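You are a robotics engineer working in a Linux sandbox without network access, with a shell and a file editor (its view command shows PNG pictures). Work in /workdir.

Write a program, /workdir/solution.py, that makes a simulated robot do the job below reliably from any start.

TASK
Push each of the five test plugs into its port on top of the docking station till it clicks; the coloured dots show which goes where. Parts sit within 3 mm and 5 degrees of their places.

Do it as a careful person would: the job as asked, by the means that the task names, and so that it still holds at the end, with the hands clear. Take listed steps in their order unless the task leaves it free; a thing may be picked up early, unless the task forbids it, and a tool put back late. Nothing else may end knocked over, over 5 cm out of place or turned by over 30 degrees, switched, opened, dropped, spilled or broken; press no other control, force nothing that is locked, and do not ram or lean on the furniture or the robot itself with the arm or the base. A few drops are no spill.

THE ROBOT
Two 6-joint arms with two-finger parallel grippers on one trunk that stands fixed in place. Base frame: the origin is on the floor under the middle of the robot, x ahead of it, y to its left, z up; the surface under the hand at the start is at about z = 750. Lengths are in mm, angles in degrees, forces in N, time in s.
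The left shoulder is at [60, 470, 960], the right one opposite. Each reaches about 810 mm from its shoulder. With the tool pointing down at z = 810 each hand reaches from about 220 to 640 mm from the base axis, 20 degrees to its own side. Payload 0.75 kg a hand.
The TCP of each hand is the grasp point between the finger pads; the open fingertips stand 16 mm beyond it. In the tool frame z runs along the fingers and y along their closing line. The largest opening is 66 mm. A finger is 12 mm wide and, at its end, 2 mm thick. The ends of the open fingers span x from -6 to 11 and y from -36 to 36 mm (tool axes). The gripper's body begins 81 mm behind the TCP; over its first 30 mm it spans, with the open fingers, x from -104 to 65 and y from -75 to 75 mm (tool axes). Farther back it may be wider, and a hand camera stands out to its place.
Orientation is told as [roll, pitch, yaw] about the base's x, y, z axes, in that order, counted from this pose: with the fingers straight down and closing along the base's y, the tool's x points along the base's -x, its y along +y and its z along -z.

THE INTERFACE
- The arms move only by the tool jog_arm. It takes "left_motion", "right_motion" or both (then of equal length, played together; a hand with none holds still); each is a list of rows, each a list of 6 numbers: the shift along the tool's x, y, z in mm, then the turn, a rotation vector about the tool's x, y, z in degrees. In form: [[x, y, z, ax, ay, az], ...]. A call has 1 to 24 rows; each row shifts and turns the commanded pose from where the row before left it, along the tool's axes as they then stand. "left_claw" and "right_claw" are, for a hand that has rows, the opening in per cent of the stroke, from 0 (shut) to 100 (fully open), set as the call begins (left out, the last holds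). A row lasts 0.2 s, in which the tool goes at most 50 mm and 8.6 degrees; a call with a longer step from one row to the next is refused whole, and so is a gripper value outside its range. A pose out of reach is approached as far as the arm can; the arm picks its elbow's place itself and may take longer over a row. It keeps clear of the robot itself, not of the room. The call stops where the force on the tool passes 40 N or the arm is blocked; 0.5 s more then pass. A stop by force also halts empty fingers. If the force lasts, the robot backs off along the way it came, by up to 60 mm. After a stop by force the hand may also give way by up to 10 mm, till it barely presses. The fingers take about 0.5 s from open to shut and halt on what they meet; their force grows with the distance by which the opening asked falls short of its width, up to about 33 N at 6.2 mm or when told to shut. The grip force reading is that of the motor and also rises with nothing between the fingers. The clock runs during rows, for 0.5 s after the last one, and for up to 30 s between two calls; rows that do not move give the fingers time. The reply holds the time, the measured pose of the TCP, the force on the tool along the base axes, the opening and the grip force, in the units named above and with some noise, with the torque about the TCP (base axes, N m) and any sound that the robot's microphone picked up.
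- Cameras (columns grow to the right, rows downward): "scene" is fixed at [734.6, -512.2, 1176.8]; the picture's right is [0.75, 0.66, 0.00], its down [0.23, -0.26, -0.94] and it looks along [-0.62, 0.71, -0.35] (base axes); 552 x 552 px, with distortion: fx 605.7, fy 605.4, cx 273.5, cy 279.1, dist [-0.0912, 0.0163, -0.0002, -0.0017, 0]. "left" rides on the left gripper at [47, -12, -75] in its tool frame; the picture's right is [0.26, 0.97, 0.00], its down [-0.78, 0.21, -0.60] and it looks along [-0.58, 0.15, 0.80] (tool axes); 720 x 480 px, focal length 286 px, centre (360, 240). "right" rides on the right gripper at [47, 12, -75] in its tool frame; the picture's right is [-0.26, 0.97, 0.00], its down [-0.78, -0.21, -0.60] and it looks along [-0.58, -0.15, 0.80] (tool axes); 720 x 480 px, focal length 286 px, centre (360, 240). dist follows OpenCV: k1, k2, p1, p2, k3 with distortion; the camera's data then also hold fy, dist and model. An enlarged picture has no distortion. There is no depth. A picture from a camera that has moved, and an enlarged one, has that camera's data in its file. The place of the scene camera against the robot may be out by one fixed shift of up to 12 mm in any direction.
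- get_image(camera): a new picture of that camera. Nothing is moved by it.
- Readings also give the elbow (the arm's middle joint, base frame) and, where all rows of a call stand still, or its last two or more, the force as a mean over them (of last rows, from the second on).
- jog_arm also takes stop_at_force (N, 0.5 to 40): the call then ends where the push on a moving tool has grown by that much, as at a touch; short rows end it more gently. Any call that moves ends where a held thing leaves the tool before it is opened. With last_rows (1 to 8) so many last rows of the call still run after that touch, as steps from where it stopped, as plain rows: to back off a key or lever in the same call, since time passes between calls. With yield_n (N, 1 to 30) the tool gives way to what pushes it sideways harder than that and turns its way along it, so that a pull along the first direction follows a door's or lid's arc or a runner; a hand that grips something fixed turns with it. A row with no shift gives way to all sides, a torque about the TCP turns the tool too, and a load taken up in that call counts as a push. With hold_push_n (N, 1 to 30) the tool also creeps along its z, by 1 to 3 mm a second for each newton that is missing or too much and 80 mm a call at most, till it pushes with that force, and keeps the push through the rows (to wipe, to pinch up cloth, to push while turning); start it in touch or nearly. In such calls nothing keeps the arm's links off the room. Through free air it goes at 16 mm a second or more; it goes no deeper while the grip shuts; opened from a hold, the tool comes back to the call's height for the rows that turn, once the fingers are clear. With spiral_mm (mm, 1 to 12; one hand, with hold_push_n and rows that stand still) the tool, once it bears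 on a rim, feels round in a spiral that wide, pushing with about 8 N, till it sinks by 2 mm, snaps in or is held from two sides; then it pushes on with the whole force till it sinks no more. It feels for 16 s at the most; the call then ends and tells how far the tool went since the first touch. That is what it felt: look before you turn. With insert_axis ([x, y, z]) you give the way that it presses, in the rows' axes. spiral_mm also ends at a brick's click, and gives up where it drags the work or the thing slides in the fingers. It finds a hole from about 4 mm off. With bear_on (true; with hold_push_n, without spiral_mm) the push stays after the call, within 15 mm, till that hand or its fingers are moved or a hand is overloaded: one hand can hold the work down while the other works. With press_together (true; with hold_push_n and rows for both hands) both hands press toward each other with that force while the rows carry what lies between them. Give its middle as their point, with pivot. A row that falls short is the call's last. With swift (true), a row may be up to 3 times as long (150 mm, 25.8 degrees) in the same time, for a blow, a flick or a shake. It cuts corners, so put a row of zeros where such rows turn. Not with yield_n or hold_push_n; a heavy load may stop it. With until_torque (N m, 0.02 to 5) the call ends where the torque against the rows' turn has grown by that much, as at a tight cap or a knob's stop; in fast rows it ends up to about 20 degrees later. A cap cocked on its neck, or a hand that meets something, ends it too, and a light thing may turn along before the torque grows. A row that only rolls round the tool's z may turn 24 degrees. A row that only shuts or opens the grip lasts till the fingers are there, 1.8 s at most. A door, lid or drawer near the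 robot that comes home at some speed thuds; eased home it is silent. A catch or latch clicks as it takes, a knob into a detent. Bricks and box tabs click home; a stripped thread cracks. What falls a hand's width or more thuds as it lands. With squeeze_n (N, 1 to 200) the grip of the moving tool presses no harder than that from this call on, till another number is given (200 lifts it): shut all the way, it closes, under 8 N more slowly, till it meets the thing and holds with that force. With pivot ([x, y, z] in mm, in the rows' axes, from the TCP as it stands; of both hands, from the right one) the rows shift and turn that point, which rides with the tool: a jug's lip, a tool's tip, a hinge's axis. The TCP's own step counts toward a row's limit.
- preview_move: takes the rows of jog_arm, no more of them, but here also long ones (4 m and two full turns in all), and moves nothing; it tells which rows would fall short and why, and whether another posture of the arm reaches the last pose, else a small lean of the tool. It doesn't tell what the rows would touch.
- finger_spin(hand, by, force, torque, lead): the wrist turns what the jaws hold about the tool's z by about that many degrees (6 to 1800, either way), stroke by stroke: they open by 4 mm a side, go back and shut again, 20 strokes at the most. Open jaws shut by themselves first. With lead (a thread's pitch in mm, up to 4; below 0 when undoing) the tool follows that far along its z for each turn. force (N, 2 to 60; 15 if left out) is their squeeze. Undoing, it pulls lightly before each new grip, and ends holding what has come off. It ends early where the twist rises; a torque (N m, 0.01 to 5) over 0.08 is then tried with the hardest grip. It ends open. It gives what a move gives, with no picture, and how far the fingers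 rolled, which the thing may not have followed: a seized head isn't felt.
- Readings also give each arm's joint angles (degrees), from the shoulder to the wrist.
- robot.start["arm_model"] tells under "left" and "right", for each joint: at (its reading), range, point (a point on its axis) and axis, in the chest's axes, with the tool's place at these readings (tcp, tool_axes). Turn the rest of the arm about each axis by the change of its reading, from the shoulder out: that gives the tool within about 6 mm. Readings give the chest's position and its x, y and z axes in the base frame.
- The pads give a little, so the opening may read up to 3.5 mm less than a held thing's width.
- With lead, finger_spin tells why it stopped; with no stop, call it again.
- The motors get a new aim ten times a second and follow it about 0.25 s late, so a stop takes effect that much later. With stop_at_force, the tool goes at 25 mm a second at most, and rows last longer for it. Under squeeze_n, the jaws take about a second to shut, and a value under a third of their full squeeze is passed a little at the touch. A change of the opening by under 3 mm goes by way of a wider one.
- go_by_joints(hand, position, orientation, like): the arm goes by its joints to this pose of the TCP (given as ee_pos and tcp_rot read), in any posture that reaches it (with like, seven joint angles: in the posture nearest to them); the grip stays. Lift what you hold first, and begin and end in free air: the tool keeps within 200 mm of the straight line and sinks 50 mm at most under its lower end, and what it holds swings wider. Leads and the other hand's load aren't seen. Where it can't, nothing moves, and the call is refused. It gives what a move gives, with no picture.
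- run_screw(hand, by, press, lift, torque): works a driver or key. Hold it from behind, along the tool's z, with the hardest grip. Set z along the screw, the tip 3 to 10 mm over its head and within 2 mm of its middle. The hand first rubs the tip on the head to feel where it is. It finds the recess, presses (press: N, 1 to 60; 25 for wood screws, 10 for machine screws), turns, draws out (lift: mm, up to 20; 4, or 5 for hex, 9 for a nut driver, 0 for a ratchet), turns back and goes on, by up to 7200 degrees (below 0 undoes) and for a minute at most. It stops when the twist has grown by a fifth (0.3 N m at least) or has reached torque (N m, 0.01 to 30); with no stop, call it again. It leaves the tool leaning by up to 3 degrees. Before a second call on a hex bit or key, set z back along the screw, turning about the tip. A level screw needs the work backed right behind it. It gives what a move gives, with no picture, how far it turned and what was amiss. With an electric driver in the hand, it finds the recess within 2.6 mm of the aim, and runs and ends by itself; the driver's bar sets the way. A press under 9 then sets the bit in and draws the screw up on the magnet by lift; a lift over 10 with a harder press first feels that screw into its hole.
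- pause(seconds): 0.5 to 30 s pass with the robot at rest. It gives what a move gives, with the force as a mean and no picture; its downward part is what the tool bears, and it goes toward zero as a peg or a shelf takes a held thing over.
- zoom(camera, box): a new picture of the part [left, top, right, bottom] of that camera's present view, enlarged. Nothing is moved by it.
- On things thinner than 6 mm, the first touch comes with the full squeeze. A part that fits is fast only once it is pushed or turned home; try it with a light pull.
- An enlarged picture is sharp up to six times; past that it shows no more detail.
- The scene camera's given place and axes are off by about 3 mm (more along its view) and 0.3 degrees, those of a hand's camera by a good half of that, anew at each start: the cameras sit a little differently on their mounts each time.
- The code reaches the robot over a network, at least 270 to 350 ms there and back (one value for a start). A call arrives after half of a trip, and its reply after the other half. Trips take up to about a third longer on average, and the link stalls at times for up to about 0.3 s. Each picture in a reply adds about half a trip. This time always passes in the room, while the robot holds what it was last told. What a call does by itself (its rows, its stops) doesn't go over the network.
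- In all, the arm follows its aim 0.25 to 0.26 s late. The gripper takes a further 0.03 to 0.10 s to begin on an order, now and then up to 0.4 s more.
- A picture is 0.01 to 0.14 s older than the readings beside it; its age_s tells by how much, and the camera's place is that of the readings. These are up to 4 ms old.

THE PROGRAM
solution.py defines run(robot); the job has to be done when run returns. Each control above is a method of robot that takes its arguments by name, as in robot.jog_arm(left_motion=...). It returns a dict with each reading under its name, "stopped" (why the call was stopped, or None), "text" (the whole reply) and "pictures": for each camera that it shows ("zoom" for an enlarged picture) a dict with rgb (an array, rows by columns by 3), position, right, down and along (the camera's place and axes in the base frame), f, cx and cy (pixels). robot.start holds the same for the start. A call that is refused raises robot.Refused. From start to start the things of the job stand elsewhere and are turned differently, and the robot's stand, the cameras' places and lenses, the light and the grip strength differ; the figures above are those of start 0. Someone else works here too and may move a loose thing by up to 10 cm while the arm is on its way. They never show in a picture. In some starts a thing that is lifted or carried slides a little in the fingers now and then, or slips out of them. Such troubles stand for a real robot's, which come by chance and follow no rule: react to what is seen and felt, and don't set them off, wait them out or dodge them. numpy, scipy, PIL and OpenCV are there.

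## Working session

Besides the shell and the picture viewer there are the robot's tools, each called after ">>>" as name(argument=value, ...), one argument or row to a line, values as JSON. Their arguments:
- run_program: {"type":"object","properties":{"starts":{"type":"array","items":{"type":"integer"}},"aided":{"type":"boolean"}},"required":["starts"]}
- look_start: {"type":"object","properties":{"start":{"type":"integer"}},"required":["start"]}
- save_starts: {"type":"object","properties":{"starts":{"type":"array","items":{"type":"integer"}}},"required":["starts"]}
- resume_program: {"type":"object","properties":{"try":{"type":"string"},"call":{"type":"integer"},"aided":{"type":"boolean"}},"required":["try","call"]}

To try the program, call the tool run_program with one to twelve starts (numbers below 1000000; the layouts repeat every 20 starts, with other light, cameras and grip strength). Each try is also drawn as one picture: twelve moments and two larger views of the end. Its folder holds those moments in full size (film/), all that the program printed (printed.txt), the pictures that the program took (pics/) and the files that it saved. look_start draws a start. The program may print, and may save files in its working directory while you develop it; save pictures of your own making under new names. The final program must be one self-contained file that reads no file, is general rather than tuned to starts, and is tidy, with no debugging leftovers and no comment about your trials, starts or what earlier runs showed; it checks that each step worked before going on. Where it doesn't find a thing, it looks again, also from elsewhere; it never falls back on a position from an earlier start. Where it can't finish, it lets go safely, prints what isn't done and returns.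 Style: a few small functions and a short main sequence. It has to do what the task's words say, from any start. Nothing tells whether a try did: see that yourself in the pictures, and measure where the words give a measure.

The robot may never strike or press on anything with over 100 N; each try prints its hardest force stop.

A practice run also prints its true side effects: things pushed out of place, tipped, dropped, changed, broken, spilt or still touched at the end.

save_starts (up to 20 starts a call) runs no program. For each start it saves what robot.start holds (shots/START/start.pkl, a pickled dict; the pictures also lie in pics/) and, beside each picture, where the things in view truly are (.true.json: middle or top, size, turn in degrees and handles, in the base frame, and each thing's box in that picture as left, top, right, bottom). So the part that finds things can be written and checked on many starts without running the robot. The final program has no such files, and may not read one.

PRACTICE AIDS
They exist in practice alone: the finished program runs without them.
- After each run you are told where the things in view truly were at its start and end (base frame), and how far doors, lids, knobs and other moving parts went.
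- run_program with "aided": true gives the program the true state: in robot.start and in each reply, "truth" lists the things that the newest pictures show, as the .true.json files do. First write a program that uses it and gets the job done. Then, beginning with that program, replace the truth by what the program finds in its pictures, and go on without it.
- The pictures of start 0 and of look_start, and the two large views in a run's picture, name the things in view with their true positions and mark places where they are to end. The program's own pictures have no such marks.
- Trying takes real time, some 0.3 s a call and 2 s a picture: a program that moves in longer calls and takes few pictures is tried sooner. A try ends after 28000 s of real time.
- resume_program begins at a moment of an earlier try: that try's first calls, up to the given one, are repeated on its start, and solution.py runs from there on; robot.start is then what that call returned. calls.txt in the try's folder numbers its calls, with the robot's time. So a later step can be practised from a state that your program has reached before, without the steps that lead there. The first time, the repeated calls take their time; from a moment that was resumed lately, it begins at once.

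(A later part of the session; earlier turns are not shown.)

View /workdir/runs/023_start1310/film.png

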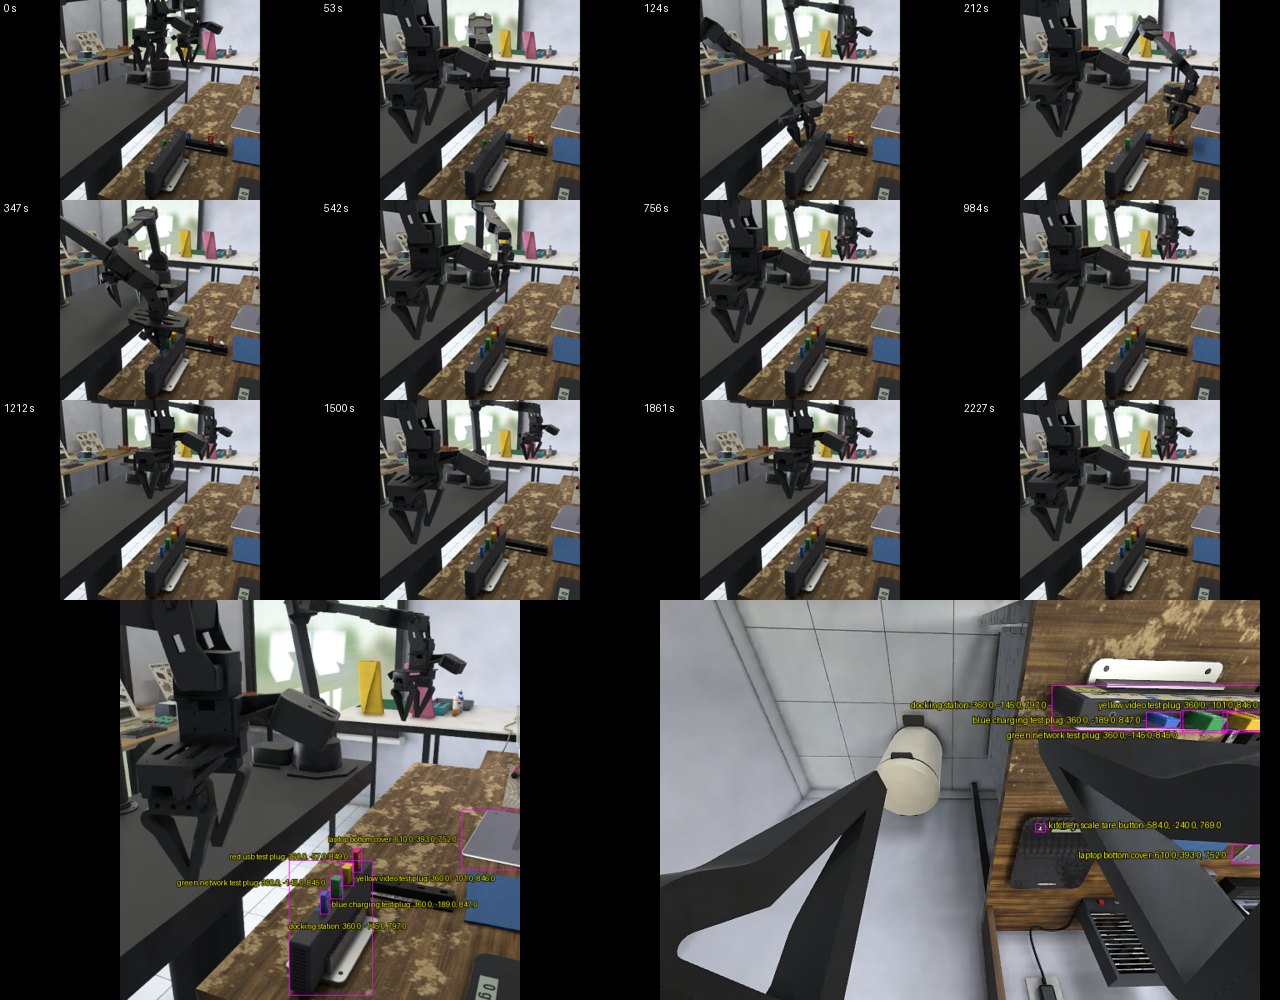

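View /workdir/runs/023_start2036/film.png

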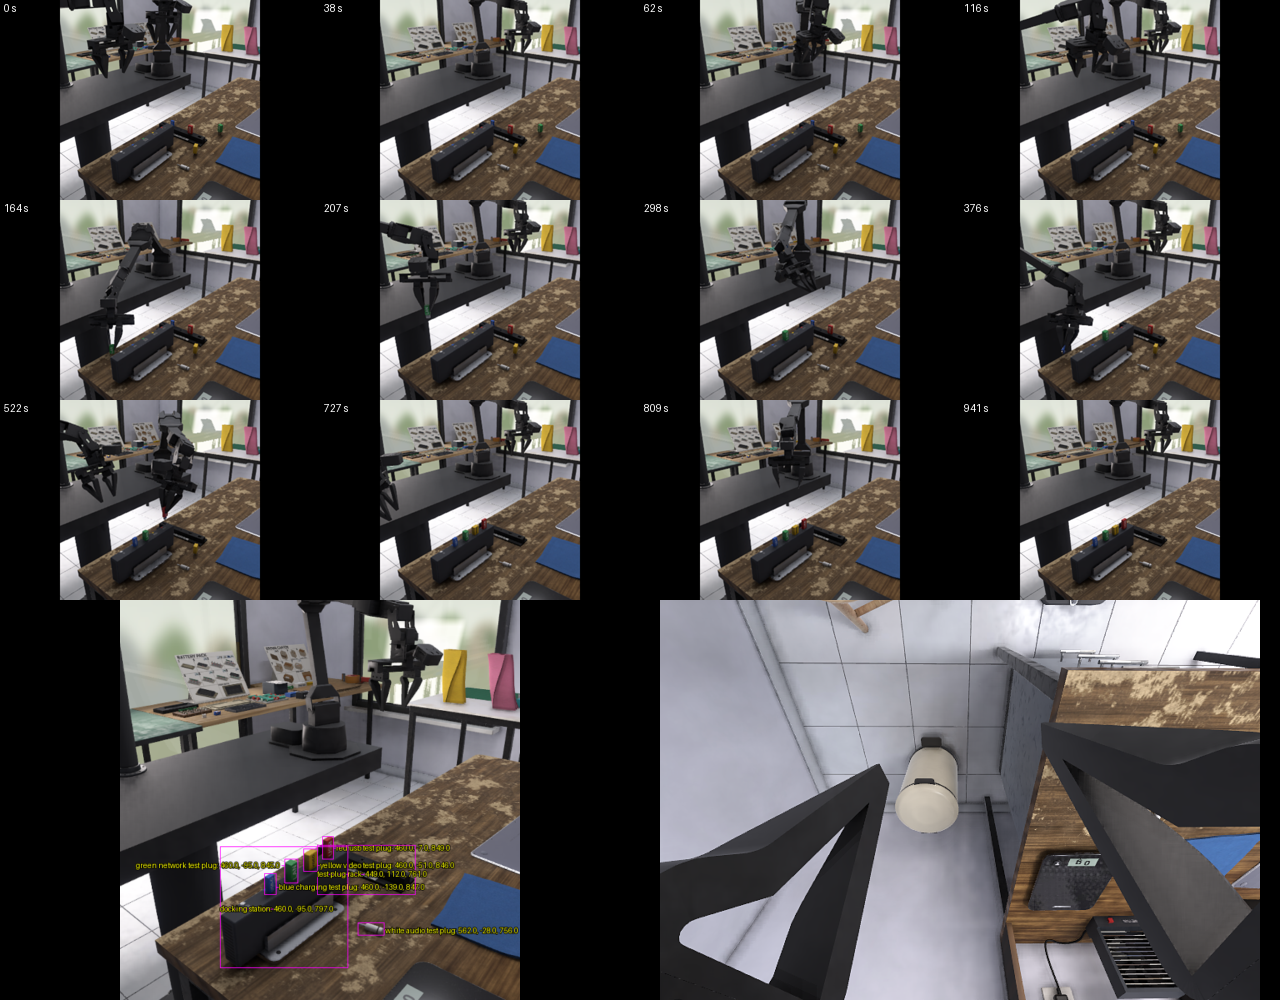

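```bash
cd /workdir && sed -n 1000,1400p solution.py
```

```text
def plug_boxes(name, pose):
    (w, t, length), (tip_w, tip_t, tip) = KINDS[name].body, KINDS[name].tip
    return [box([-w / 2, -t / 2, 0], [w / 2, t / 2, length], pose),
            box([-tip_w / 2, -tip_t / 2, -tip], [tip_w / 2, tip_t / 2, 0], pose)]


def dock_boxes(dock):
    return [box([-15, -125, -86], [15, 125, 0], dock), box([-45, -85, -86], [45, 85, -82], dock),
            box([-21, -76, -86], [21, 76, -50], dock)]


def rack_boxes(rack):
    return [box([-100, -26, 0], [100, 26, 6], rack), box([-97, -12, 0], [97, 12, RACK_HEIGHT], rack)]


def port_pose(dock, name):
    """Where the plug is when it is home."""
    return dock @ shift(y=KINDS[name].port_y) @ spin(z=90)


def strain(hand, tool, opening, boxes):
    """How awkward it is to work at this pose of the tool; infinite if it cannot be done."""
    stretch = max(hand.chain.stretch(tool), hand.chain.stretch(shift(z=HOVER) @ tool) - 2)
    if stretch > MAX_STRETCH:
        return np.inf
    q = hand.joints_for(tool)
    margin = min(*(q - hand.chain.limits[:, 0] - 9), *(hand.chain.limits[:, 1] - q - 7), q[4] - 14, 115 - abs(q[3]))
    if margin < 0:
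        return np.inf
    fingers, body = room(tool, opening, boxes)
    if fingers < 0.5 or body < 4:
        return np.inf
    if stretch > 585 and min(room(hand.raised(tool, tool[2, 3] + 70), opening, boxes)) < 3:
        return np.inf
    cramped = max(7 - fingers, 0) ** 2 / 5 + max(25 - body, 0) ** 2 / 60 + 3 * max(8 - body, 0)
    return cramped + (max(stretch - 570, 0) / 12) ** 2 + max(14 - margin, 0) / 4


def headroom(name, pose, grasp, width):
    """How far the fingertips are above the plug's underside."""
    ends = apply(pose @ grasp, [[x, y, 16] for x in (-1, 10.5) for y in (-width / 2 - 3, width / 2 + 3)])
    return ends[:, 2].min() - underside(name, pose)


def off_table(name, pose, grasp, width):
    """The grasp of a plug at this pose, drawn back until the fingertips clear the table."""
    return inv(pose) @ shift(z=max(0.8 - headroom(name, pose, grasp, width), 0)) @ pose @ grasp


def from_above(tool):
    return abs(tool[2, 1]) < 0.4 and tool[2, 2] < -0.5


def squared(name, grasp):
    """What becomes of a grasp as the pads turn the plug flat and centre it; and the width held."""
    (w, t, length), tip = KINDS[name].body, KINDS[name].tip[2]
    line, pad = grasp[:3, 1], apply(grasp, PAD)
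    k = abs(line).argmax()
    normal = unit(line * [1, 1, 0]) if name == "white" and k < 2 else np.eye(3)[k] * np.sign(line[k])
    pad -= normal * ((pad - UP * (length - tip) / 2) @ normal)
    R = turn(np.degrees(np.arccos(min(line @ normal, 1))) * unit(np.cross(line, normal))) @ grasp[:3, :3]
    return frame(R, pad) @ shift(*-PAD), (w, t, length + tip)[k]


def grasps(name, pose, leans, skews=((0, 0),), holds=(10,)):
    """Grasps with the opening that they need. The tool leans from the plug's axis about its closing line,
    towards its camera if the lean is positive; it may be skewed across and about that axis; it holds the plug
    so far from its back."""
    for side, lean, (across, about), hold in itertools.product((0, 90, 180, 270), leans, skews, holds):
        slant = spin(z=side + about) @ spin(x=across) @ spin(y=-lean) @ frame(DOWN)
        grasp = shift(z=KINDS[name].body[2] - hold) @ slant @ shift(*-PAD)
        square, width = squared(name, grasp)
        if from_above(pose @ grasp):
            width += 0.35 * abs(across) * (across != 90) + 0.15 * abs(about)
            yield off_table(name, pose, square if across == 90 else grasp, width), width


def flimsiness(name, grasp):
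    """Counts against grasps that are askew, hold little of the plug, or hold it by its ends."""
    square, width = squared(name, grasp)
    askew = norm(gap(grasp, square)[:3])
    return askew / 8 + (6 if width > KINDS[name].body[2] else (norm(apply(square, PAD)[:2]) / 4) ** 2)


def steady_poses(name):
    """The ways in which the plug can be left on the table."""
    (w, t, length), tip = KINDS[name].body, KINDS[name].tip[2]
    flat = [shift(z=t / 2) @ spin(x=a) for a in (90, -90)] + [shift(z=w / 2) @ spin(y=a) for a in (90, -90)]
    rests = [rest @ shift(z=(tip - length) / 2) for rest in flat] + [shift(z=tip)] * (name == "green")
    return [shift(z=TABLE_Z) @ rest for rest in rests]


class Planner:
    """Finds the easiest next move for one plug: into its port, or to a spot from where that can be done."""

    def __init__(self, hands, name, dock, boxes, spots, failed):
        """`failed`: the poses of the tool in which taking the plug has not worked."""
        self.hands, self.name, self.dock, self.boxes, self.spots, self.failed = hands, name, dock, boxes, spots, failed
        self.ports, self.onward = {}, {}

    def takes(self, pose, choices, spares=((20, 0), (13, 0), (8, 0))):
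        """`spares`: by how much the fingers open wider than they must, and how far off the middle they come down."""
        for (grasp, width), hand in itertools.product(choices, self.hands):
            failures = sum(norm(gap(pose @ grasp, tool)[:3]) < 25 for tool in self.failed)
            plans = []
            for spare, off in spares:
                cost = strain(hand, pose @ grasp @ shift(y=off), width + spare, self.boxes) + 4 * failures
                plans.append(Plan(cost + (20 - spare + 2 * abs(off)) / 4, hand, grasp @ shift(y=off), width + spare))
            if easiest(plans).cost < np.inf:
                yield easiest(plans)

    def into_port(self, plan):
        key = plan.hand, tuple(plan.grasp.round(1).ravel())
        if key not in self.ports:
            lean = np.degrees(np.arctan2(-plan.grasp[2, 0], -plan.grasp[2, 2]))
            extra = ((lean - 18) / 22) ** 2 + flimsiness(self.name, plan.grasp) if -25 < lean < 68 else np.inf
            opening = squared(self.name, plan.grasp)[1] + 10
            yaws = range(0, 360, 15 if self.name == "white" else 180)
            self.ports[key] = easiest(Plan(extra + strain(plan.hand, T @ plan.grasp, opening, self.boxes), target=T)
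                                      for T in [port_pose(self.dock, self.name) @ spin(z=yaw) for yaw in yaws])
        return plan._replace(cost=plan.cost + self.ports[key].cost, target=self.ports[key].target)

    def direct(self, pose, leans=(-10, 0, 10, 20, 30, 38, 45, 50, 55), **options):
        return easiest(map(self.into_port, self.takes(pose, grasps(self.name, pose, leans), **options)))

    def aside(self, plan, best=NO_PLAN):
        """The plan completed with where to set the plug down, unless `best` is as good."""
        square, width = squared(self.name, plan.grasp)
        for i, rest in enumerate(steady_poses(self.name)):
            held = off_table(self.name, rest, square, width)
            grasp = plan.grasp @ inv(square) @ held
            base = plan.cost + flimsiness(self.name, grasp) + 3
            yaws = range(0, 360, 15 if lying(rest) else 45) if from_above(rest @ held) else ()
            for spot, yaw in itertools.product(self.spots, yaws):
                target, key = shift(*spot) @ spin(z=yaw) @ rest, (i, *spot, yaw)
                if base + self.onward.get(key, 0) < best.cost - 0.3:
                    cost = base + strain(plan.hand, target @ held, width + 14, self.boxes)
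                    if cost < best.cost and key not in self.onward:
                        self.onward[key] = self.direct(target, (50,) if lying(rest) else (20,), spares=((20, 0),)).cost
                    if cost + self.onward.get(key, 0) < best.cost:
                        best = plan._replace(cost=cost + self.onward[key], grasp=grasp, target=target)
        return best

    def relay(self, pose):
        """The easiest way to put the plug where it can be taken better."""
        best, skews = NO_PLAN, [(90, 0), *itertools.product((0, 25, -25), (0, 12, -12, 22, -22))]
        plain = self.takes(pose, grasps(self.name, pose, ALL_LEANS))
        tricky = self.takes(pose, grasps(self.name, pose, ALL_LEANS, skews, (10, 20)),
                            ((20, 0), (9, 0), (20, 8), (20, -8)))
        for plans in (plain, tricky) if lying(pose) else (plain,):
            for plan in sorted(plans, key=lambda plan: plan.cost + flimsiness(self.name, plan.grasp))[:12]:
                best = self.aside(plan, best)
            if best.cost < 16:
                break
        return best

    def plan(self, pose):
        plan = self.direct(pose)
        return plan if plan.cost < 12 else easiest([plan, self.relay(pose)])

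    def difficulty(self, pose):
        """A quick estimate of what it costs to get the plug home."""
        direct = self.direct(pose, (-10, 10, 30, 45, 55), spares=((20, 0), (11, 0))).cost
        if direct < 12:
            return direct
        take = easiest(self.takes(pose, grasps(self.name, pose, ALL_LEANS, holds=(10, 20)), ((14, 0),))).cost
        slanted = itertools.product(self.hands, grasps(self.name, shift(z=TRAVEL_Z), (50,)))
        port = easiest(self.into_port(Plan(0, hand, grasp)) for hand, (grasp, _) in slanted).cost
        return min(direct, 8 + min(take, 20) + min(port, 20))


# ---------------------------------------------------------------- the work place

# From where the table is searched: the hand, and its place from the dock.
LOOKOUTS = [(0, -100, 230), (0, 50, 230), (1, 60, 30), (1, -100, 30), (0, 140, 150), (0, -100, 380), (0, 80, 380),
            (1, 140, -50), (1, -100, -80), (1, 0, 170), (0, -20, 90), (1, -10, -60)]
# From where the dock is seen to calibrate a hand: the place along it, and the tool's swivel and lean.
DOCK_VIEWS = (0, 50, 0), (30, 0, 30), (-20, 80, 20)
# Scores of a sight of a plug.
SHOWN, LIKELY, CLEAR, SURE = 0.5, 0.62, 0.7, 0.9


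def bearing(vector):
    return np.degrees(np.arctan2(vector[1], vector[0]))


def viewpoint(hand, point, away, swivel=0.0, lean=0.0):
    """A pose from which the tool points at the point from `away` mm, leaning out as far as it must."""
    outward = spin(z=bearing(point - hand.chain.shoulder))
    for lean in np.arange(lean, 65, 5):
        pose = shift(*point) @ outward @ spin(y=-lean) @ spin(z=swivel) @ frame(DOWN) @ shift(z=-away)
        if hand.chain.stretch(pose) < 585:
            break
    return pose


def side_view(point, direction, away=230):
    """A pose from which the camera looks at the point in this direction, and only a little from above."""
    return shift(*point) @ spin(z=direction) @ spin(y=28) @ shift(x=-away) @ spin(y=-57) @ frame(DOWN)


def on_table(dock):
    """The dock's pose, made level and put at its known height."""
    return shift(*dock[:2, 3], TABLE_Z + DOCK_HEIGHT) @ spin(z=rotvec(dock)[2])


def level_grid(dock, xs, ys, z):
    x, y = np.meshgrid(np.arange(*xs), np.arange(*ys))
    return apply(dock, np.stack([x, y, np.full(x.shape, z - dock[2, 3])], -1))


class Cell:
    """The two hands and what is known of the things on the table."""

    def __init__(self, robot):
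        self.robot = robot
        self.hands = self.left, self.right = Hand(robot, "left"), Hand(robot, "right")
        self.dock = self.rack = None
        self.calibrated = False
        self.plugs = {}                     # their poses, as far as they are known
        self.seated = {}                    # those in their ports, and whether they have clicked
        self.failed = {name: [] for name in KINDS}
        self.spots = np.zeros((0, 3))       # places to set a plug down, ringed by points that must be table
        self.table = False                  # which of those points have been seen to be so

    @contextlib.contextmanager
    def attempt(self, what):
        """Reports a step that goes wrong, and carries on."""
        try:
            yield
        except (Failed, self.robot.Refused) as trouble:
            print(f"{what}: {trouble}.")

    def solids(self, home=()):
        """The boxes that make up each known thing, as things are or as they will be with some more plugs home."""
        solids = {name: plug_boxes(name, port_pose(self.dock, name) if name in {*home, *self.seated} else pose)
                  for name, pose in self.plugs.items()}
        for name, boxes, pose in ("dock", dock_boxes, self.dock), ("rack", rack_boxes, self.rack):
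            if pose is not None:
                solids[name] = boxes(pose)
        return solids

    def obstacles(self, name, home=()):
        return [PLATFORM, *(part for other, boxes in self.solids(home).items() if other != name for part in boxes)]

    def screened(self, view):
        for name, boxes in self.solids().items():
            view.screen(name, map(corners, boxes))
        for hand in self.hands:
            view.screen(hand, finger_tips(hand.pose, hand.width))
        return view

    def look(self, hand, at=None, span=None):
        """A picture that knows what may be in its way."""
        view = self.screened(hand.look(at, span))
        return view

    def other(self, hand):
        return self.left if hand is self.right else self.right

    def travel(self, hand, goal):
        self.other(hand).park()
        hand.swing(goal)

    def watch(self, hand, name, descent):
        """Brings the other hand to where it sees the plug at its port, across the line of sight of this hand,
        which is to come down by so much. Returns the hands that see it."""
        watcher, port = self.other(hand), port_pose(self.dock, name)
        tools = [hand.pose, shift(z=-descent) @ hand.pose]
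        boxes = [part for tool in tools for part in body_boxes(tool)]
        hulls = [ConvexHull(part) for part in [*map(corners, boxes), *finger_tips(tools[1], hand.width)]]
        marks = apply(port, np.vstack([circle(8) * 6 + UP * z for z in (0, 5, 10, 15)]))
        shape, choices = np.vstack([BODY, finger(1, STROKE), finger(-1, STROKE)]), []
        for turned, away in itertools.product(range(-40, 41, 10), (220, 270)):
            direction = bearing(port[:3, 3] - watcher.chain.shoulder) + turned
            pose = side_view(port[:3, 3], direction, away)
            cost = strain(watcher, pose, STROKE, self.obstacles(name)) + abs(turned) / 20 + away / 100
            if abs(direction) < 72 and cost < np.inf and distances(apply(pose, shape), boxes).min() > 45:
                across = abs(np.sin(np.radians(direction - bearing(-hand.pose[:3, 0]))))
                hidden = blocked(apply(pose, watcher.mount[:3, 3]), marks, hulls).mean()
                choices.append((cost - 20 * across * (1 - hidden), pose))
        if choices:
            if watcher.width < STROKE - 3:
                watcher.grip(STROKE, 1)
            watcher.swing(min(choices, key=lambda choice: choice[0])[1])
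        return [hand, watcher] if choices else [hand]

    def spy_dock(self):
        """Finds roughly where the dock is."""
        for hand, y in (self.right, -120), (self.right, -250), (self.right, 0), (self.left, 150), (self.left, 0):
            self.travel(hand, viewpoint(hand, np.array([400, y, TABLE_Z + DOCK_HEIGHT]), 170, hand.side * 45))
            found = find_dock(self.look(hand), shift(400, -120, TABLE_Z + DOCK_HEIGHT), 400)
            if found:
                return on_table(found[0])
        raise Failed("the docking station was not found")

    def learn_dock(self):
        """Finds the dock and calibrates both arms by looking at it from several sides."""
        for hand in self.hands:
            hand.find_fingers()
        self.dock, sightings, misfit = self.spy_dock(), [], 0.0
        for hand, (y, swivel, lean) in itertools.product((self.right, self.left), DOCK_VIEWS):
            point = apply(self.dock, [0, -y * hand.side + 25 * (hand is self.left), 0])
            self.travel(hand, viewpoint(hand, point, 105, hand.side * swivel, lean))
            view = self.look(hand)
            found = find_dock(view, self.dock, 70)
            if found:
                sightings.append(sighting(hand, view, *found))
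                self.dock, misfit = calibrate(self.hands, sightings, self.dock)
        self.spots = level_grid(self.dock, (-105, 150, 27), (-80, 400, 32), TABLE_Z).reshape(-1, 3)
        if len(sightings) < 5 or misfit > 40:
            raise Failed("the views of the docking station do not agree")
        self.calibrated = True

    def note(self, name, pose):
        """Records where the plug is and, if it stands in the rack, where that is."""
        self.plugs[name] = pose
        slotted = [n for n, T in self.plugs.items() if n in RACK_SLOTS and not lying(T) and T[2, 3] < TABLE_Z + 40]
        if name in slotted:
            along = pose[:3, 0] * np.sign(pose[0, 0])
            if len(slotted) == 2:
                pair = (self.plugs["red"] - self.plugs["blue"])[:3, 3] / (RACK_SLOTS["red"] - RACK_SLOTS["blue"])
                along = pair if norm(pair - along) < 0.25 else along
            self.rack = shift(*pose[:3, 3]) @ spin(z=bearing(along)) @ shift(-RACK_SLOTS[name], 0, -RACK_HEIGHT)

    def spot(self, hand, name, points, floor, doubted):
        """Has a closer look for the plug at these points. At the doubted point, only a sure sight counts."""
        sights = []
        for point in points:
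            score, pose = find_plug(self.look(hand, point, 90), name, point, floor, 20)
            if score > (SURE if doubted is not None and norm(point - doubted) < 16 else LIKELY):
                sights.append((score, pose))
            if score > SURE:
                break
        if sights:
            self.note(name, surest(sights)[1])

    def scan(self, hand, x, y, on_dock=True, doubted=None):
        """Looks down from above this place for the plugs whose places are not known."""
        self.travel(hand, shift(x, y, 1030) @ spin(y=15 * (x < self.dock[0, 3] - 50)) @ frame(DOWN))
        if hand.width < STROKE - 3:
            hand.grip(STROKE)
        view = self.look(hand)
        rings = self.spots[:, None] + np.vstack([circle(20) * r for r in (12, 28, 45)])
        self.table |= wooden(view, rings.reshape(-1, 3)).reshape(rings.shape[:2])
        floors = [(TABLE_Z, (-170, 230, 2), (-170, 500, 2)), (self.dock[2, 3], (-40, 40, 2), (-150, 150, 2))]
        for name, (floor, xs, ys) in itertools.product(KINDS, floors if on_dock else floors[:1]):
            if name not in self.plugs:
                grid = level_grid(self.dock, xs, ys, floor + KINDS[name].body[1])
                self.spot(hand, name, likely_places(self.screened(view), name, grid, floor), floor, doubted)

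    def lookouts(self):
        return [(self.hands[i], *apply(self.dock, [x, y, 0])[:2]) for i, x, y in LOOKOUTS]

    def survey(self):
        """Looks over the table until all plugs are found; the first time, from four places at least."""
        least = 0 if self.plugs else 4
        for count, place in enumerate(self.lookouts()):
            if count < least or len(self.plugs) < len(KINDS):
                self.scan(*place, on_dock=count >= least)

    def seek(self, name, near):
        """Forgets where a plug was and looks for it, beginning near this point. A poor sight of it at
        that very point counts only if it shows nowhere else."""
        hand = min(self.hands, key=lambda hand: norm(hand.chain.shoulder - near))
        places = sorted(self.lookouts(), key=lambda place: norm(near[:2] - place[1:] - [50, 0]))
        places.insert(0, (hand, max(near[0] - 60, 260), near[1]))
        self.plugs.pop(name, None)
        for count, place in enumerate(places + places[:3]):
            if name not in self.plugs:
                self.scan(*place, doubted=near if count < len(places) else None)

    def planner(self, name, home=()):
        boxes = self.obstacles(name, home)
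        free = (np.mean(self.table, 1) > 0.93) & (distances(self.spots, boxes) > 31)
        return Planner(self.hands, name, self.dock, boxes, self.spots[free, :2], self.failed[name])

    def best_order(self):
        """The order in which the plugs that are left hinder each other least."""
        @functools.cache
        def difficulty(name, home):
            return self.planner(name, home).difficulty(self.plugs[name])

        left = [name for name in KINDS if name in self.plugs and name not in self.seated]
        return min(itertools.permutations(left),
                   key=lambda order: sum(difficulty(name, frozenset(order[:i])) for i, name in enumerate(order)))


# ---------------------------------------------------------------- taking a plug

def sight_plug(cell, name, plan):
    """Brings the open fingers over the plug and measures it from there."""
    hand, known = plan.hand, cell.plugs[name]
    hand.grip(plan.opening, 1)
    cell.travel(hand, shift(z=HOVER) @ known @ plan.grasp)
    middle = body_middle(name, known)
    floor = TABLE_Z if middle[2] < cell.dock[2, 3] else cell.dock[2, 3]
    score, pose = find_plug(cell.look(hand, middle, 80), name, middle, floor, 15, known)
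    if score < CLEAR:
```

```bash
cd /workdir && sed -n 1400,1740p solution.py
```

```text
    if score < CLEAR:
        cell.seek(name, middle)
        raise Failed("it did not show where it had been")
    cell.note(name, nearest_twin(name, pose, known))
    change = gap(cell.plugs[name], known)
    if norm(change[:3]) > 10 or norm(change[3:]) > 12:
        raise Failed("it lies otherwise than it seemed")
    return cell.plugs[name]


def take(cell, name, plan):
    """Picks the plug up."""
    hand, width = plan.hand, squared(name, plan.grasp)[1]
    cell.failed[name].append(cell.plugs[name] @ plan.grasp)
    pose = sight_plug(cell, name, plan)
    hand.settle(shift(z=22) @ pose @ plan.grasp, PAD, 2)
    hand.line(shift(z=7) @ pose @ plan.grasp, pace=5)
    share, closer = refit_plug([cell.look(hand, body_middle(name, pose), 70)], name, pose, (0.3, 0.3, 4, 3, 3, 1.5))
    pose = closer if share > SHOWN else pose
    touching = headroom(name, pose, plan.grasp, width) < 2.5
    hand.settle(shift(z=6 * touching) @ pose @ plan.grasp, PAD, 2, 2 + touching)
    if touching:
        hand.push(shift(z=-1) @ pose @ plan.grasp, PAD, 2)
    grasp = inv(pose) @ hand.pose
    hand.grip(width + 5)
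    hand.grip(0, 4)
    if abs(hand.width + 1.5 - width) > 2.7:
        hand.grip(plan.opening)
        hand.line(shift(z=HOVER) @ hand.pose, pace=5)
        raise Failed("the fingers did not close on it squarely")
    hand.held, hand.source = inv(squared(name, grasp)[0]), pose @ grasp
    hand.line(shift(z=HOVER) @ hand.pose, pace=5)
    look_at_held(cell, hand, name)
    cell.failed[name].pop()


def empty(hand, name):
    return hand.width < KINDS[name].body[1] - 4


def measure_held(hand, name, views):
    """Updates how the plug sits in the fingers; tells whether the pictures show that. Only the other hand
    can see how it has pivoted between them."""
    if empty(hand, name):
        raise Failed("it slipped out of the fingers")
    watched = any(norm(view.eye - hand.pose[:3, 3]) > 150 for view in views)
    spread = (1.0, 4, 1.0, 3.5, 1.0, 3.5) if watched else (0.4, 0.8, 0.4, 2.5, 0.6, 2.5)
    share, pose = refit_plug(views, name, hand.pose @ hand.held, spread, hand.pose)
    for pivot in (0, 18, -18, 36, -36, 54, -54) if watched and share < SHOWN + 0.15 else ():
        guess = hand.pose @ shift(*PAD) @ spin(y=pivot) @ shift(*-PAD) @ hand.held
        better, other = refit_plug(views, name, guess, (1.0, 6, 1.0, 6, 1.0, 6), hand.pose)
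        if better - 0.12 > share:
            share, pose = better - 0.12, other
    if share > SHOWN:
        hand.held = inv(hand.pose) @ pose
    return share > SHOWN


def look_at_held(cell, hand, name):
    measure_held(hand, name, [cell.look(hand, body_middle(name, hand.pose @ hand.held), 70)])


def release(hand, name):
    """Lets go gently, with time for the plug to come to rest between the fingers, and draws the hand up."""
    width, hand.held = squared(name, inv(hand.held))[1], None
    hand.grip(width + 4, 5)
    hand.grip(width + 11)
    hand.line(shift(z=HOVER) @ hand.pose, pace=6)


def set_down(cell, name, plan):
    """Puts the held plug on the table. One that is let go aslant is looked for anew."""
    hand, target = plan.hand, plan.target
    cell.travel(hand, shift(z=HOVER) @ target @ inv(hand.held))
    look_at_held(cell, hand, name)
    goal = target @ inv(hand.held)
    with cell.attempt(f"Setting the {name} plug down"):
        hand.line(shift(z=8) @ goal)
        hand.line(shift(z=-3 - min(headroom(name, target, inv(hand.held), hand.width), 0)) @ goal, pace=3)
        hand.ease_off()
    cell.plugs[name] = shift(*(hand.pose @ hand.held - target)[:2, 3]) @ target
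    release(hand, name)
    if 0.1 < abs(target[2, 2]) < 0.99:
        cell.seek(name, target[:3, 3])


# ---------------------------------------------------------------- plugging in

def tilt(pose):
    return np.degrees(np.arccos(min(pose[2, 2], 1)))


def sight_port(cell, name, hands, plug):
    """Pictures from these hands of the port and of the plug that is at about this pose. The first hand's picture
    tells where the dock is; the others are set to agree with it. Only those are returned that show the dock."""
    views, point = [], (port_pose(cell.dock, name)[:3, 3] + body_middle(name, plug)) / 2
    for hand in hands:
        view = cell.look(hand, point, 110)
        view.screen(name, map(corners, plug_boxes(name, plug)))
        dock = refit_dock(view, cell.dock)
        if dock is not None and hand is hands[0]:
            cell.dock = on_table(dock)
        if dock is not None:
            view.pose = cell.dock @ inv(dock) @ view.pose
            views.append(view)
    return views


class Insertion:
    """Takes the held plug into its port, watched from two sides."""

    def __init__(self, cell, name, plan):
        self.cell, self.name, self.hand, self.grasp = cell, name, plan.hand, plan.grasp
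        self.seat, self.length = inv(cell.dock) @ plan.target, KINDS[name].tip[2]
        self.hands = [self.hand]

    @property
    def tip(self):
        return apply(self.hand.held, [0, 0, -self.length])

    @property
    def miss(self):
        """Where the plug's tip is from the middle of the port's mouth."""
        return apply(self.hand.pose, self.tip) - (self.cell.dock @ self.seat)[:3, 3]

    def goal(self, height):
        """The tool's pose with the plug upright and its tip so high above the mouth."""
        slid = gap(*(squared(self.name, grasp)[0] for grasp in (inv(self.hand.held), self.grasp)))
        if norm(slid[:3]) > 20 or norm(slid[3:]) > 13:
            raise Failed("it has slid in the fingers")
        return shift(z=self.length + height) @ self.cell.dock @ self.seat @ inv(self.hand.held)

    def measure(self):
        """Updates the places of the port and of the plug in the fingers; tells whether the pictures show both."""
        views = sight_port(self.cell, self.name, self.hands, self.hand.pose @ self.hand.held)
        shown = bool(views) and measure_held(self.hand, self.name, views)
        return shown

    def arrive(self):
        cell, hand = self.cell, self.hand
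        cell.travel(hand, self.goal(36))
        if not sight_port(cell, self.name, [hand], hand.pose @ hand.held):
            before, cell.dock = cell.dock, cell.spy_dock()
            if norm(gap(cell.dock, before)) > 8:
                raise Failed("the docking station has moved")
            cell.travel(hand, self.goal(36))
        self.hands = cell.watch(hand, self.name, 36 + self.length)

    def aim(self):
        """Brings the tip just over the mouth; tells whether it is seen to be there."""
        hand, way = self.hand, self.hand.way_down(self.tip)
        hand.settle(self.goal(15), PAD, 5, 5)
        if not self.measure():
            return False
        for _ in range(3):
            hand.descend(shift(*way * 3.5) @ self.goal(0), self.tip, way)
            if not self.measure():
                return False
            if norm(self.miss - way * self.miss[2]) < 1.0 and tilt(hand.pose @ hand.held) < 2.5:
                break
        return True

    def press(self, spiral):
        """Feels for the port and pushes; tells whether the plug is in it."""
        hand = self.hand
        hand.clicked = False
        hand.feel(self.tip, spiral)
        for force in 14, 20, 0:
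            shown = self.measure()
            if hand.clicked and (not shown or tilt(hand.pose @ hand.held) < 3):
                break
            if not shown or self.miss[2] > -2.5 or norm(self.miss[:2]) > 3:
                return hand.clicked
            if force:
                hand.push(self.goal(max(self.miss[2] - 3, -self.length)), self.tip, force)
        return True

    def run(self):
        """Tells whether the plug has been left in its port."""
        cell, name, hand = self.cell, self.name, self.hand
        self.arrive()
        for spiral in 3, 5, 7:
            if not self.aim():
                break
            if self.press(spiral):
                cell.seated[name] = hand.clicked
                cell.other(hand).park()
                release(hand, name)
                return True
        return False


def press_down(cell, name):
    """Presses on the back of a plug in its port with shut fingers, to click it home and to set it upright."""
    back, fingertip = [0, 0, KINDS[name].body[2]], np.array([9.5, 0, 16])
    top = apply(port_pose(cell.dock, name), back)
    choices = [(hand, viewpoint(hand, top, 0, swivel, 12) @ shift(*-fingertip))
               for hand in cell.hands for swivel in (0, 20, -20)]
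    hand, tool = min(choices, key=lambda c: strain(*c, 0, cell.obstacles(name)) + 20 * c[1][2, 2])
    hand.grip(30, 1)
    cell.travel(hand, shift(z=22) @ tool)
    views = sight_port(cell, name, cell.watch(hand, name, 22), port_pose(cell.dock, name))
    share, pose = find_in_port(cell, name, views)
    if share < SHOWN:
        return
    start, end = (shift(*apply(T, back) - top) @ tool for T in (pose, port_pose(cell.dock, name)))
    hand.grip(0)
    hand.clicked = False
    hand.settle(shift(z=4) @ start, fingertip, 0.8)
    for force in 12, 22:
        hand.push(end, fingertip, force)
        cell.seated[name] |= hand.clicked
        if cell.seated[name]:
            break
    hand.line(shift(z=22) @ hand.pose, pace=5)
    cell.other(hand).park()


def find_in_port(cell, name, views):
    home = port_pose(cell.dock, name)
    share, pose = surest(refit_plug(views, name, shift(z=z) @ home, (4, 4, 2, 1, 1, 2.5)) for z in (1, 5) if views)
    return share, pose


def face_dock(cell):
    """Brings both cameras to look at the dock from its sides; tells whether it shows there."""
    middle = cell.dock[:3, 3]
    for hand in cell.hands:
        hand.grip(STROKE, 1)
        hand.park()
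    for hand in cell.hands:
        hand.swing(side_view(middle, np.clip(bearing(middle - hand.chain.shoulder), -50, 50)))
    found = find_dock(cell.look(cell.left, middle, 240), cell.dock, 70)
    cell.dock = on_table(found[0]) if found else cell.dock
    return bool(found)


def inspect(cell):
    """Measures the plugs in their ports from both sides. Forgets those that are not there, and returns those that
    still have to be pressed down."""
    if not face_dock(cell):
        cell.dock = cell.spy_dock()
        face_dock(cell)
    amiss = []
    for name in sorted(cell.seated):
        views = sight_port(cell, name, cell.hands, port_pose(cell.dock, name))
        share, pose = find_in_port(cell, name, views)
        if views and share < SHOWN:
            del cell.seated[name], cell.plugs[name]
        elif not views or tilt(pose) > 3 or pose[2, 3] - cell.dock[2, 3] > 2.2 or not cell.seated[name]:
            amiss.append(name)
    return amiss


# ---------------------------------------------------------------- the job

ROUNDS, TRIES = 5, 9


def move_held(cell, hand, name, stuck):
    """Where to take the plug that the hand holds; at worst, back to where it came from. One that is `stuck`
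    is only set down."""
    planner, held, back = cell.planner(name), Plan(0, hand, inv(hand.held)), hand.source @ hand.held
    plan = NO_PLAN if stuck else planner.into_port(held)
    back = shift(z=underside(name, cell.plugs[name]) - underside(name, back)) @ back
    return plan if plan.cost < 20 else easiest([plan, planner.aside(held), held._replace(cost=1000, target=back)])


def next_move(cell, name, stuck):
    """What to do with the plug as it now lies or is held."""
    for hand in cell.hands:
        if hand.held is not None:
            hand.grip(0)
            if not empty(hand, name):
                return move_held(cell, hand, name, stuck)
            hand.held = None
            cell.seek(name, hand.pose[:3, 3])
    for again in False, True:
        if again and name in cell.plugs:
            cell.seek(name, body_middle(name, cell.plugs[name]))
        plan = cell.planner(name).plan(cell.plugs[name]) if name in cell.plugs else NO_PLAN
        if plan.cost < np.inf:
            return plan
    return NO_PLAN


def plug_in(cell, name):
    """Gets one plug into its port, by way of the table if it has to be taken anew. Once the tries are used up,
    it is only set down, so that the hands end empty."""
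    stuck = False
    for used_up in [False] * TRIES + [True] * 4:
        with cell.attempt(f"The {name} plug"):
            plan = next_move(cell, name, stuck or used_up)
            if plan.hand is None or (plan.hand.held is None and used_up):
                return
            if plan.hand.held is None:
                take(cell, name, plan)
            if plan.target[2, 3] < cell.dock[2, 3] - 10:
                set_down(cell, name, plan)
            elif Insertion(cell, name, plan).run():
                return
            stuck = plan.hand.held is not None
    for hand in cell.hands:
        if hand.held is not None:
            release(hand, name)


def work_round(cell):
    """Plugs in what is left and checks all; returns the plugs that are not seen to be home."""
    if not cell.calibrated:
        cell.learn_dock()
    cell.survey()
    for name in cell.best_order():
        plug_in(cell, name)
        if name in cell.seated and not cell.seated[name]:
            press_down(cell, name)
    amiss = inspect(cell)
    for name in amiss:
        press_down(cell, name)
    return [name for name in KINDS if name in amiss or name not in cell.seated]


def run(robot):
    cell, left = Cell(robot), list(KINDS)
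    for _ in range(ROUNDS):
        with cell.attempt("The job"):
            left = work_round(cell)
        if not left:
            break
    for hand in cell.hands:
        with cell.attempt("Clearing the hands"):
            hand.park()
    print("Not seen to be home: " + ", ".join(left) if left else "All five plugs clicked home.")
```

```bash
cd /workdir && ls; ls src; cat mk.sh mkclean.sh s.sh; ls runs/023_start1310 runs/023_start1310/film; ls runs/023_start1310/pics | wc -l; head -c 1500 runs/023_start1310/calls.txt
```

```text
arm0.py
dbg.txt
dbgp.py
dev.py
e1.py
e2.py
e3.py
e4.py
e5.py
ed.py
fits10.pkl
fits20.pkl
good_022.py
kin.py
ld.py
lib0.py
lv.py
mk.sh
mkclean.sh
mont.py
o1.txt
o2.txt
pics
runs
s.sh
shots
show_truth.py
sight21.pkl
sm.py
solution.py
src
src_old1
src_old2
src_old3
start0
t1.py
t10.py
t11.py
t12.py
t13.py
t14.py
t15.py
t16.py
t17.py
t18.py
t19.py
t2.py
t20.py
t21.py
t22.py
t23.py
t24.py
t25.py
t26.py
t27.py
t3.py
t30.py
t31.py
t32.py
t33.py
t34.py
t35.py
t36.py
t4.py
t40.py
t41.py
t42.py
t5.py
t50.py
t51.py
t52.py
t53.py
t54.py
t55.py
t56.py
t57.py
t58.py
t59.py
t6.py
t60.py
t61.py
t62.py
t63.py
t64.py
t7.py
t8.py
v
vis.py
dbg.py
e_fric.py
e_line.py
e_press.py
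e_resume.py
e_slip.py
e_tilt.py
p1_base.py
p2_see.py
p2b_plug.py
p3_arm.py
p4_plan.py
p5_cell.py
p6_job.py
#!/bin/bash
cd /workdir
cat src/p1_base.py src/dbg.py src/p2_see.py src/p2b_plug.py src/p3_arm.py src/p4_plan.py src/p5_cell.py "$@" > solution.py && python3 -c "import ast;ast.parse(open('solution.py').read())"
#!/bin/bash
cd /workdir
cat src/p1_base.py src/p2_see.py src/p2b_plug.py src/p3_arm.py src/p4_plan.py src/p5_cell.py src/p6_job.py | grep -v '#D$' | python3 -c "
import sys,re
s=sys.stdin.read(); s=re.sub(r'\n{4,}','\n\n\n',s); open('${1:-solution.py}','w').write(s)"
python3 -c "import ast;ast.parse(open('${1:-solution.py}').read())"
#!/bin/bash
cd /workdir; python3 sm.py "$@" | sed -E 's/ port[0-9]+\(v[0-9]+ [012]\)//g; s/ (las|hig|dow):0\.[7-9][0-9]( |$)/ /g; s/ (las|hig):0\.[7-9][0-9]( |$)/ /g; s/ <-?[0-9],-?[0-9],8[56][0-9] t[0-3]>//g; s/ !err\[-?[0-2],-?[0-2],-?[7-9]\]//g; s/ [bgrwy]:0\.[7-9][0-9]\/2\(v[0-9]+ t[012] z-?[01]\) <-?[01],-?[01],84[0-9] t[012]>/ ok/g; s/ FELT -T \[[-0-9,]*\] pre1?:0\.[6-9][0-9] <-?[01],-?[01],84[0-9] t[012]>/ IN/g'
runs/023_start1310:
calls.txt
film
film.png
pics
printed.txt
solution.py

runs/023_start1310/film:
00_0s.png
01_53s.png
02_124s.png
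03_212s.png
04_347s.png
05_542s.png
06_756s.png
07_984s.png
08_1212s.png
09_1500s.png
10_1861s.png
11_2227s.png
1192
1 0.3 s zoom
2 5.5 s jog_arm
3 5.9 s zoom
4 6.5 s zoom
5 12.4 s jog_arm
6 12.9 s zoom
7 17.8 s jog_arm
8 18.2 s get_image
9 21.6 s jog_arm
10 22.0 s get_image
11 26.7 s jog_arm
12 27.7 s jog_arm
13 28.2 s get_image
14 33.5 s jog_arm
15 34.6 s jog_arm
16 35.0 s get_image
17 40.3 s jog_arm
18 46.1 s jog_arm
19 47.4 s jog_arm
20 48.5 s jog_arm
21 48.9 s get_image
22 53.1 s jog_arm
23 54.3 s jog_arm
24 54.7 s get_image
25 60.2 s jog_arm
26 61.4 s jog_arm
27 61.8 s get_image
28 65.4 s jog_arm
29 65.8 s get_image
30 66.8 s zoom
31 68.6 s zoom
32 70.2 s zoom
33 72.4 s zoom
34 77.2 s jog_arm
35 77.6 s get_image
36 83.6 s jog_arm
37 84.6 s jog_arm
38 90.0 s jog_arm
39 90.4 s get_image
40 93.5 s jog_arm
41 94.0 s get_image
42 94.9 s zoom
43 110.4 s jog_arm
44 113.5 s jog_arm
45 116.3 s jog_arm
46 116.6 s zoom
47 120.4 s jog_arm
48 122.1 s jog_arm
49 122.4 s zoom
50 124.3 s jog_arm
51 126.0 s jog_arm
52 127.6 s jog_arm
53 129.9 s jog_arm
54 130.3 s zoom
55 133.1 s jog_arm
56 136.5 s jog_arm
57 137.8 s jog_arm
58 138.1 s zoom
59 144.7 s jog_arm
60 147.4 s jog_arm
61 149.1 s jog_arm
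62 149.5 s zoom
63 150.8 s zoom
64 154.3 s jog_arm
65 156.0 s jog_arm
66 156.3 s zoom
67 157.4 s zoom
68 162.4 s jog_arm
69 162.8 s zoom
70 163.9 s zoom
71 171.5 s jog_arm
72 174.2 s jog_arm
73 176.4 s jog_arm
74 178.1 s jog_arm
75 180.2 s jog_arm
76 181.8 s jog_arm
77 183.1 s jog_arm
78 188.8 s jog_arm
79 191.8 s jog_arm
80 197.2 s jog_arm
81 199.9 s jog_arm
82 200.2 s zoom
83 202.8 s jog_arm
84 204.5 s jog_a
```

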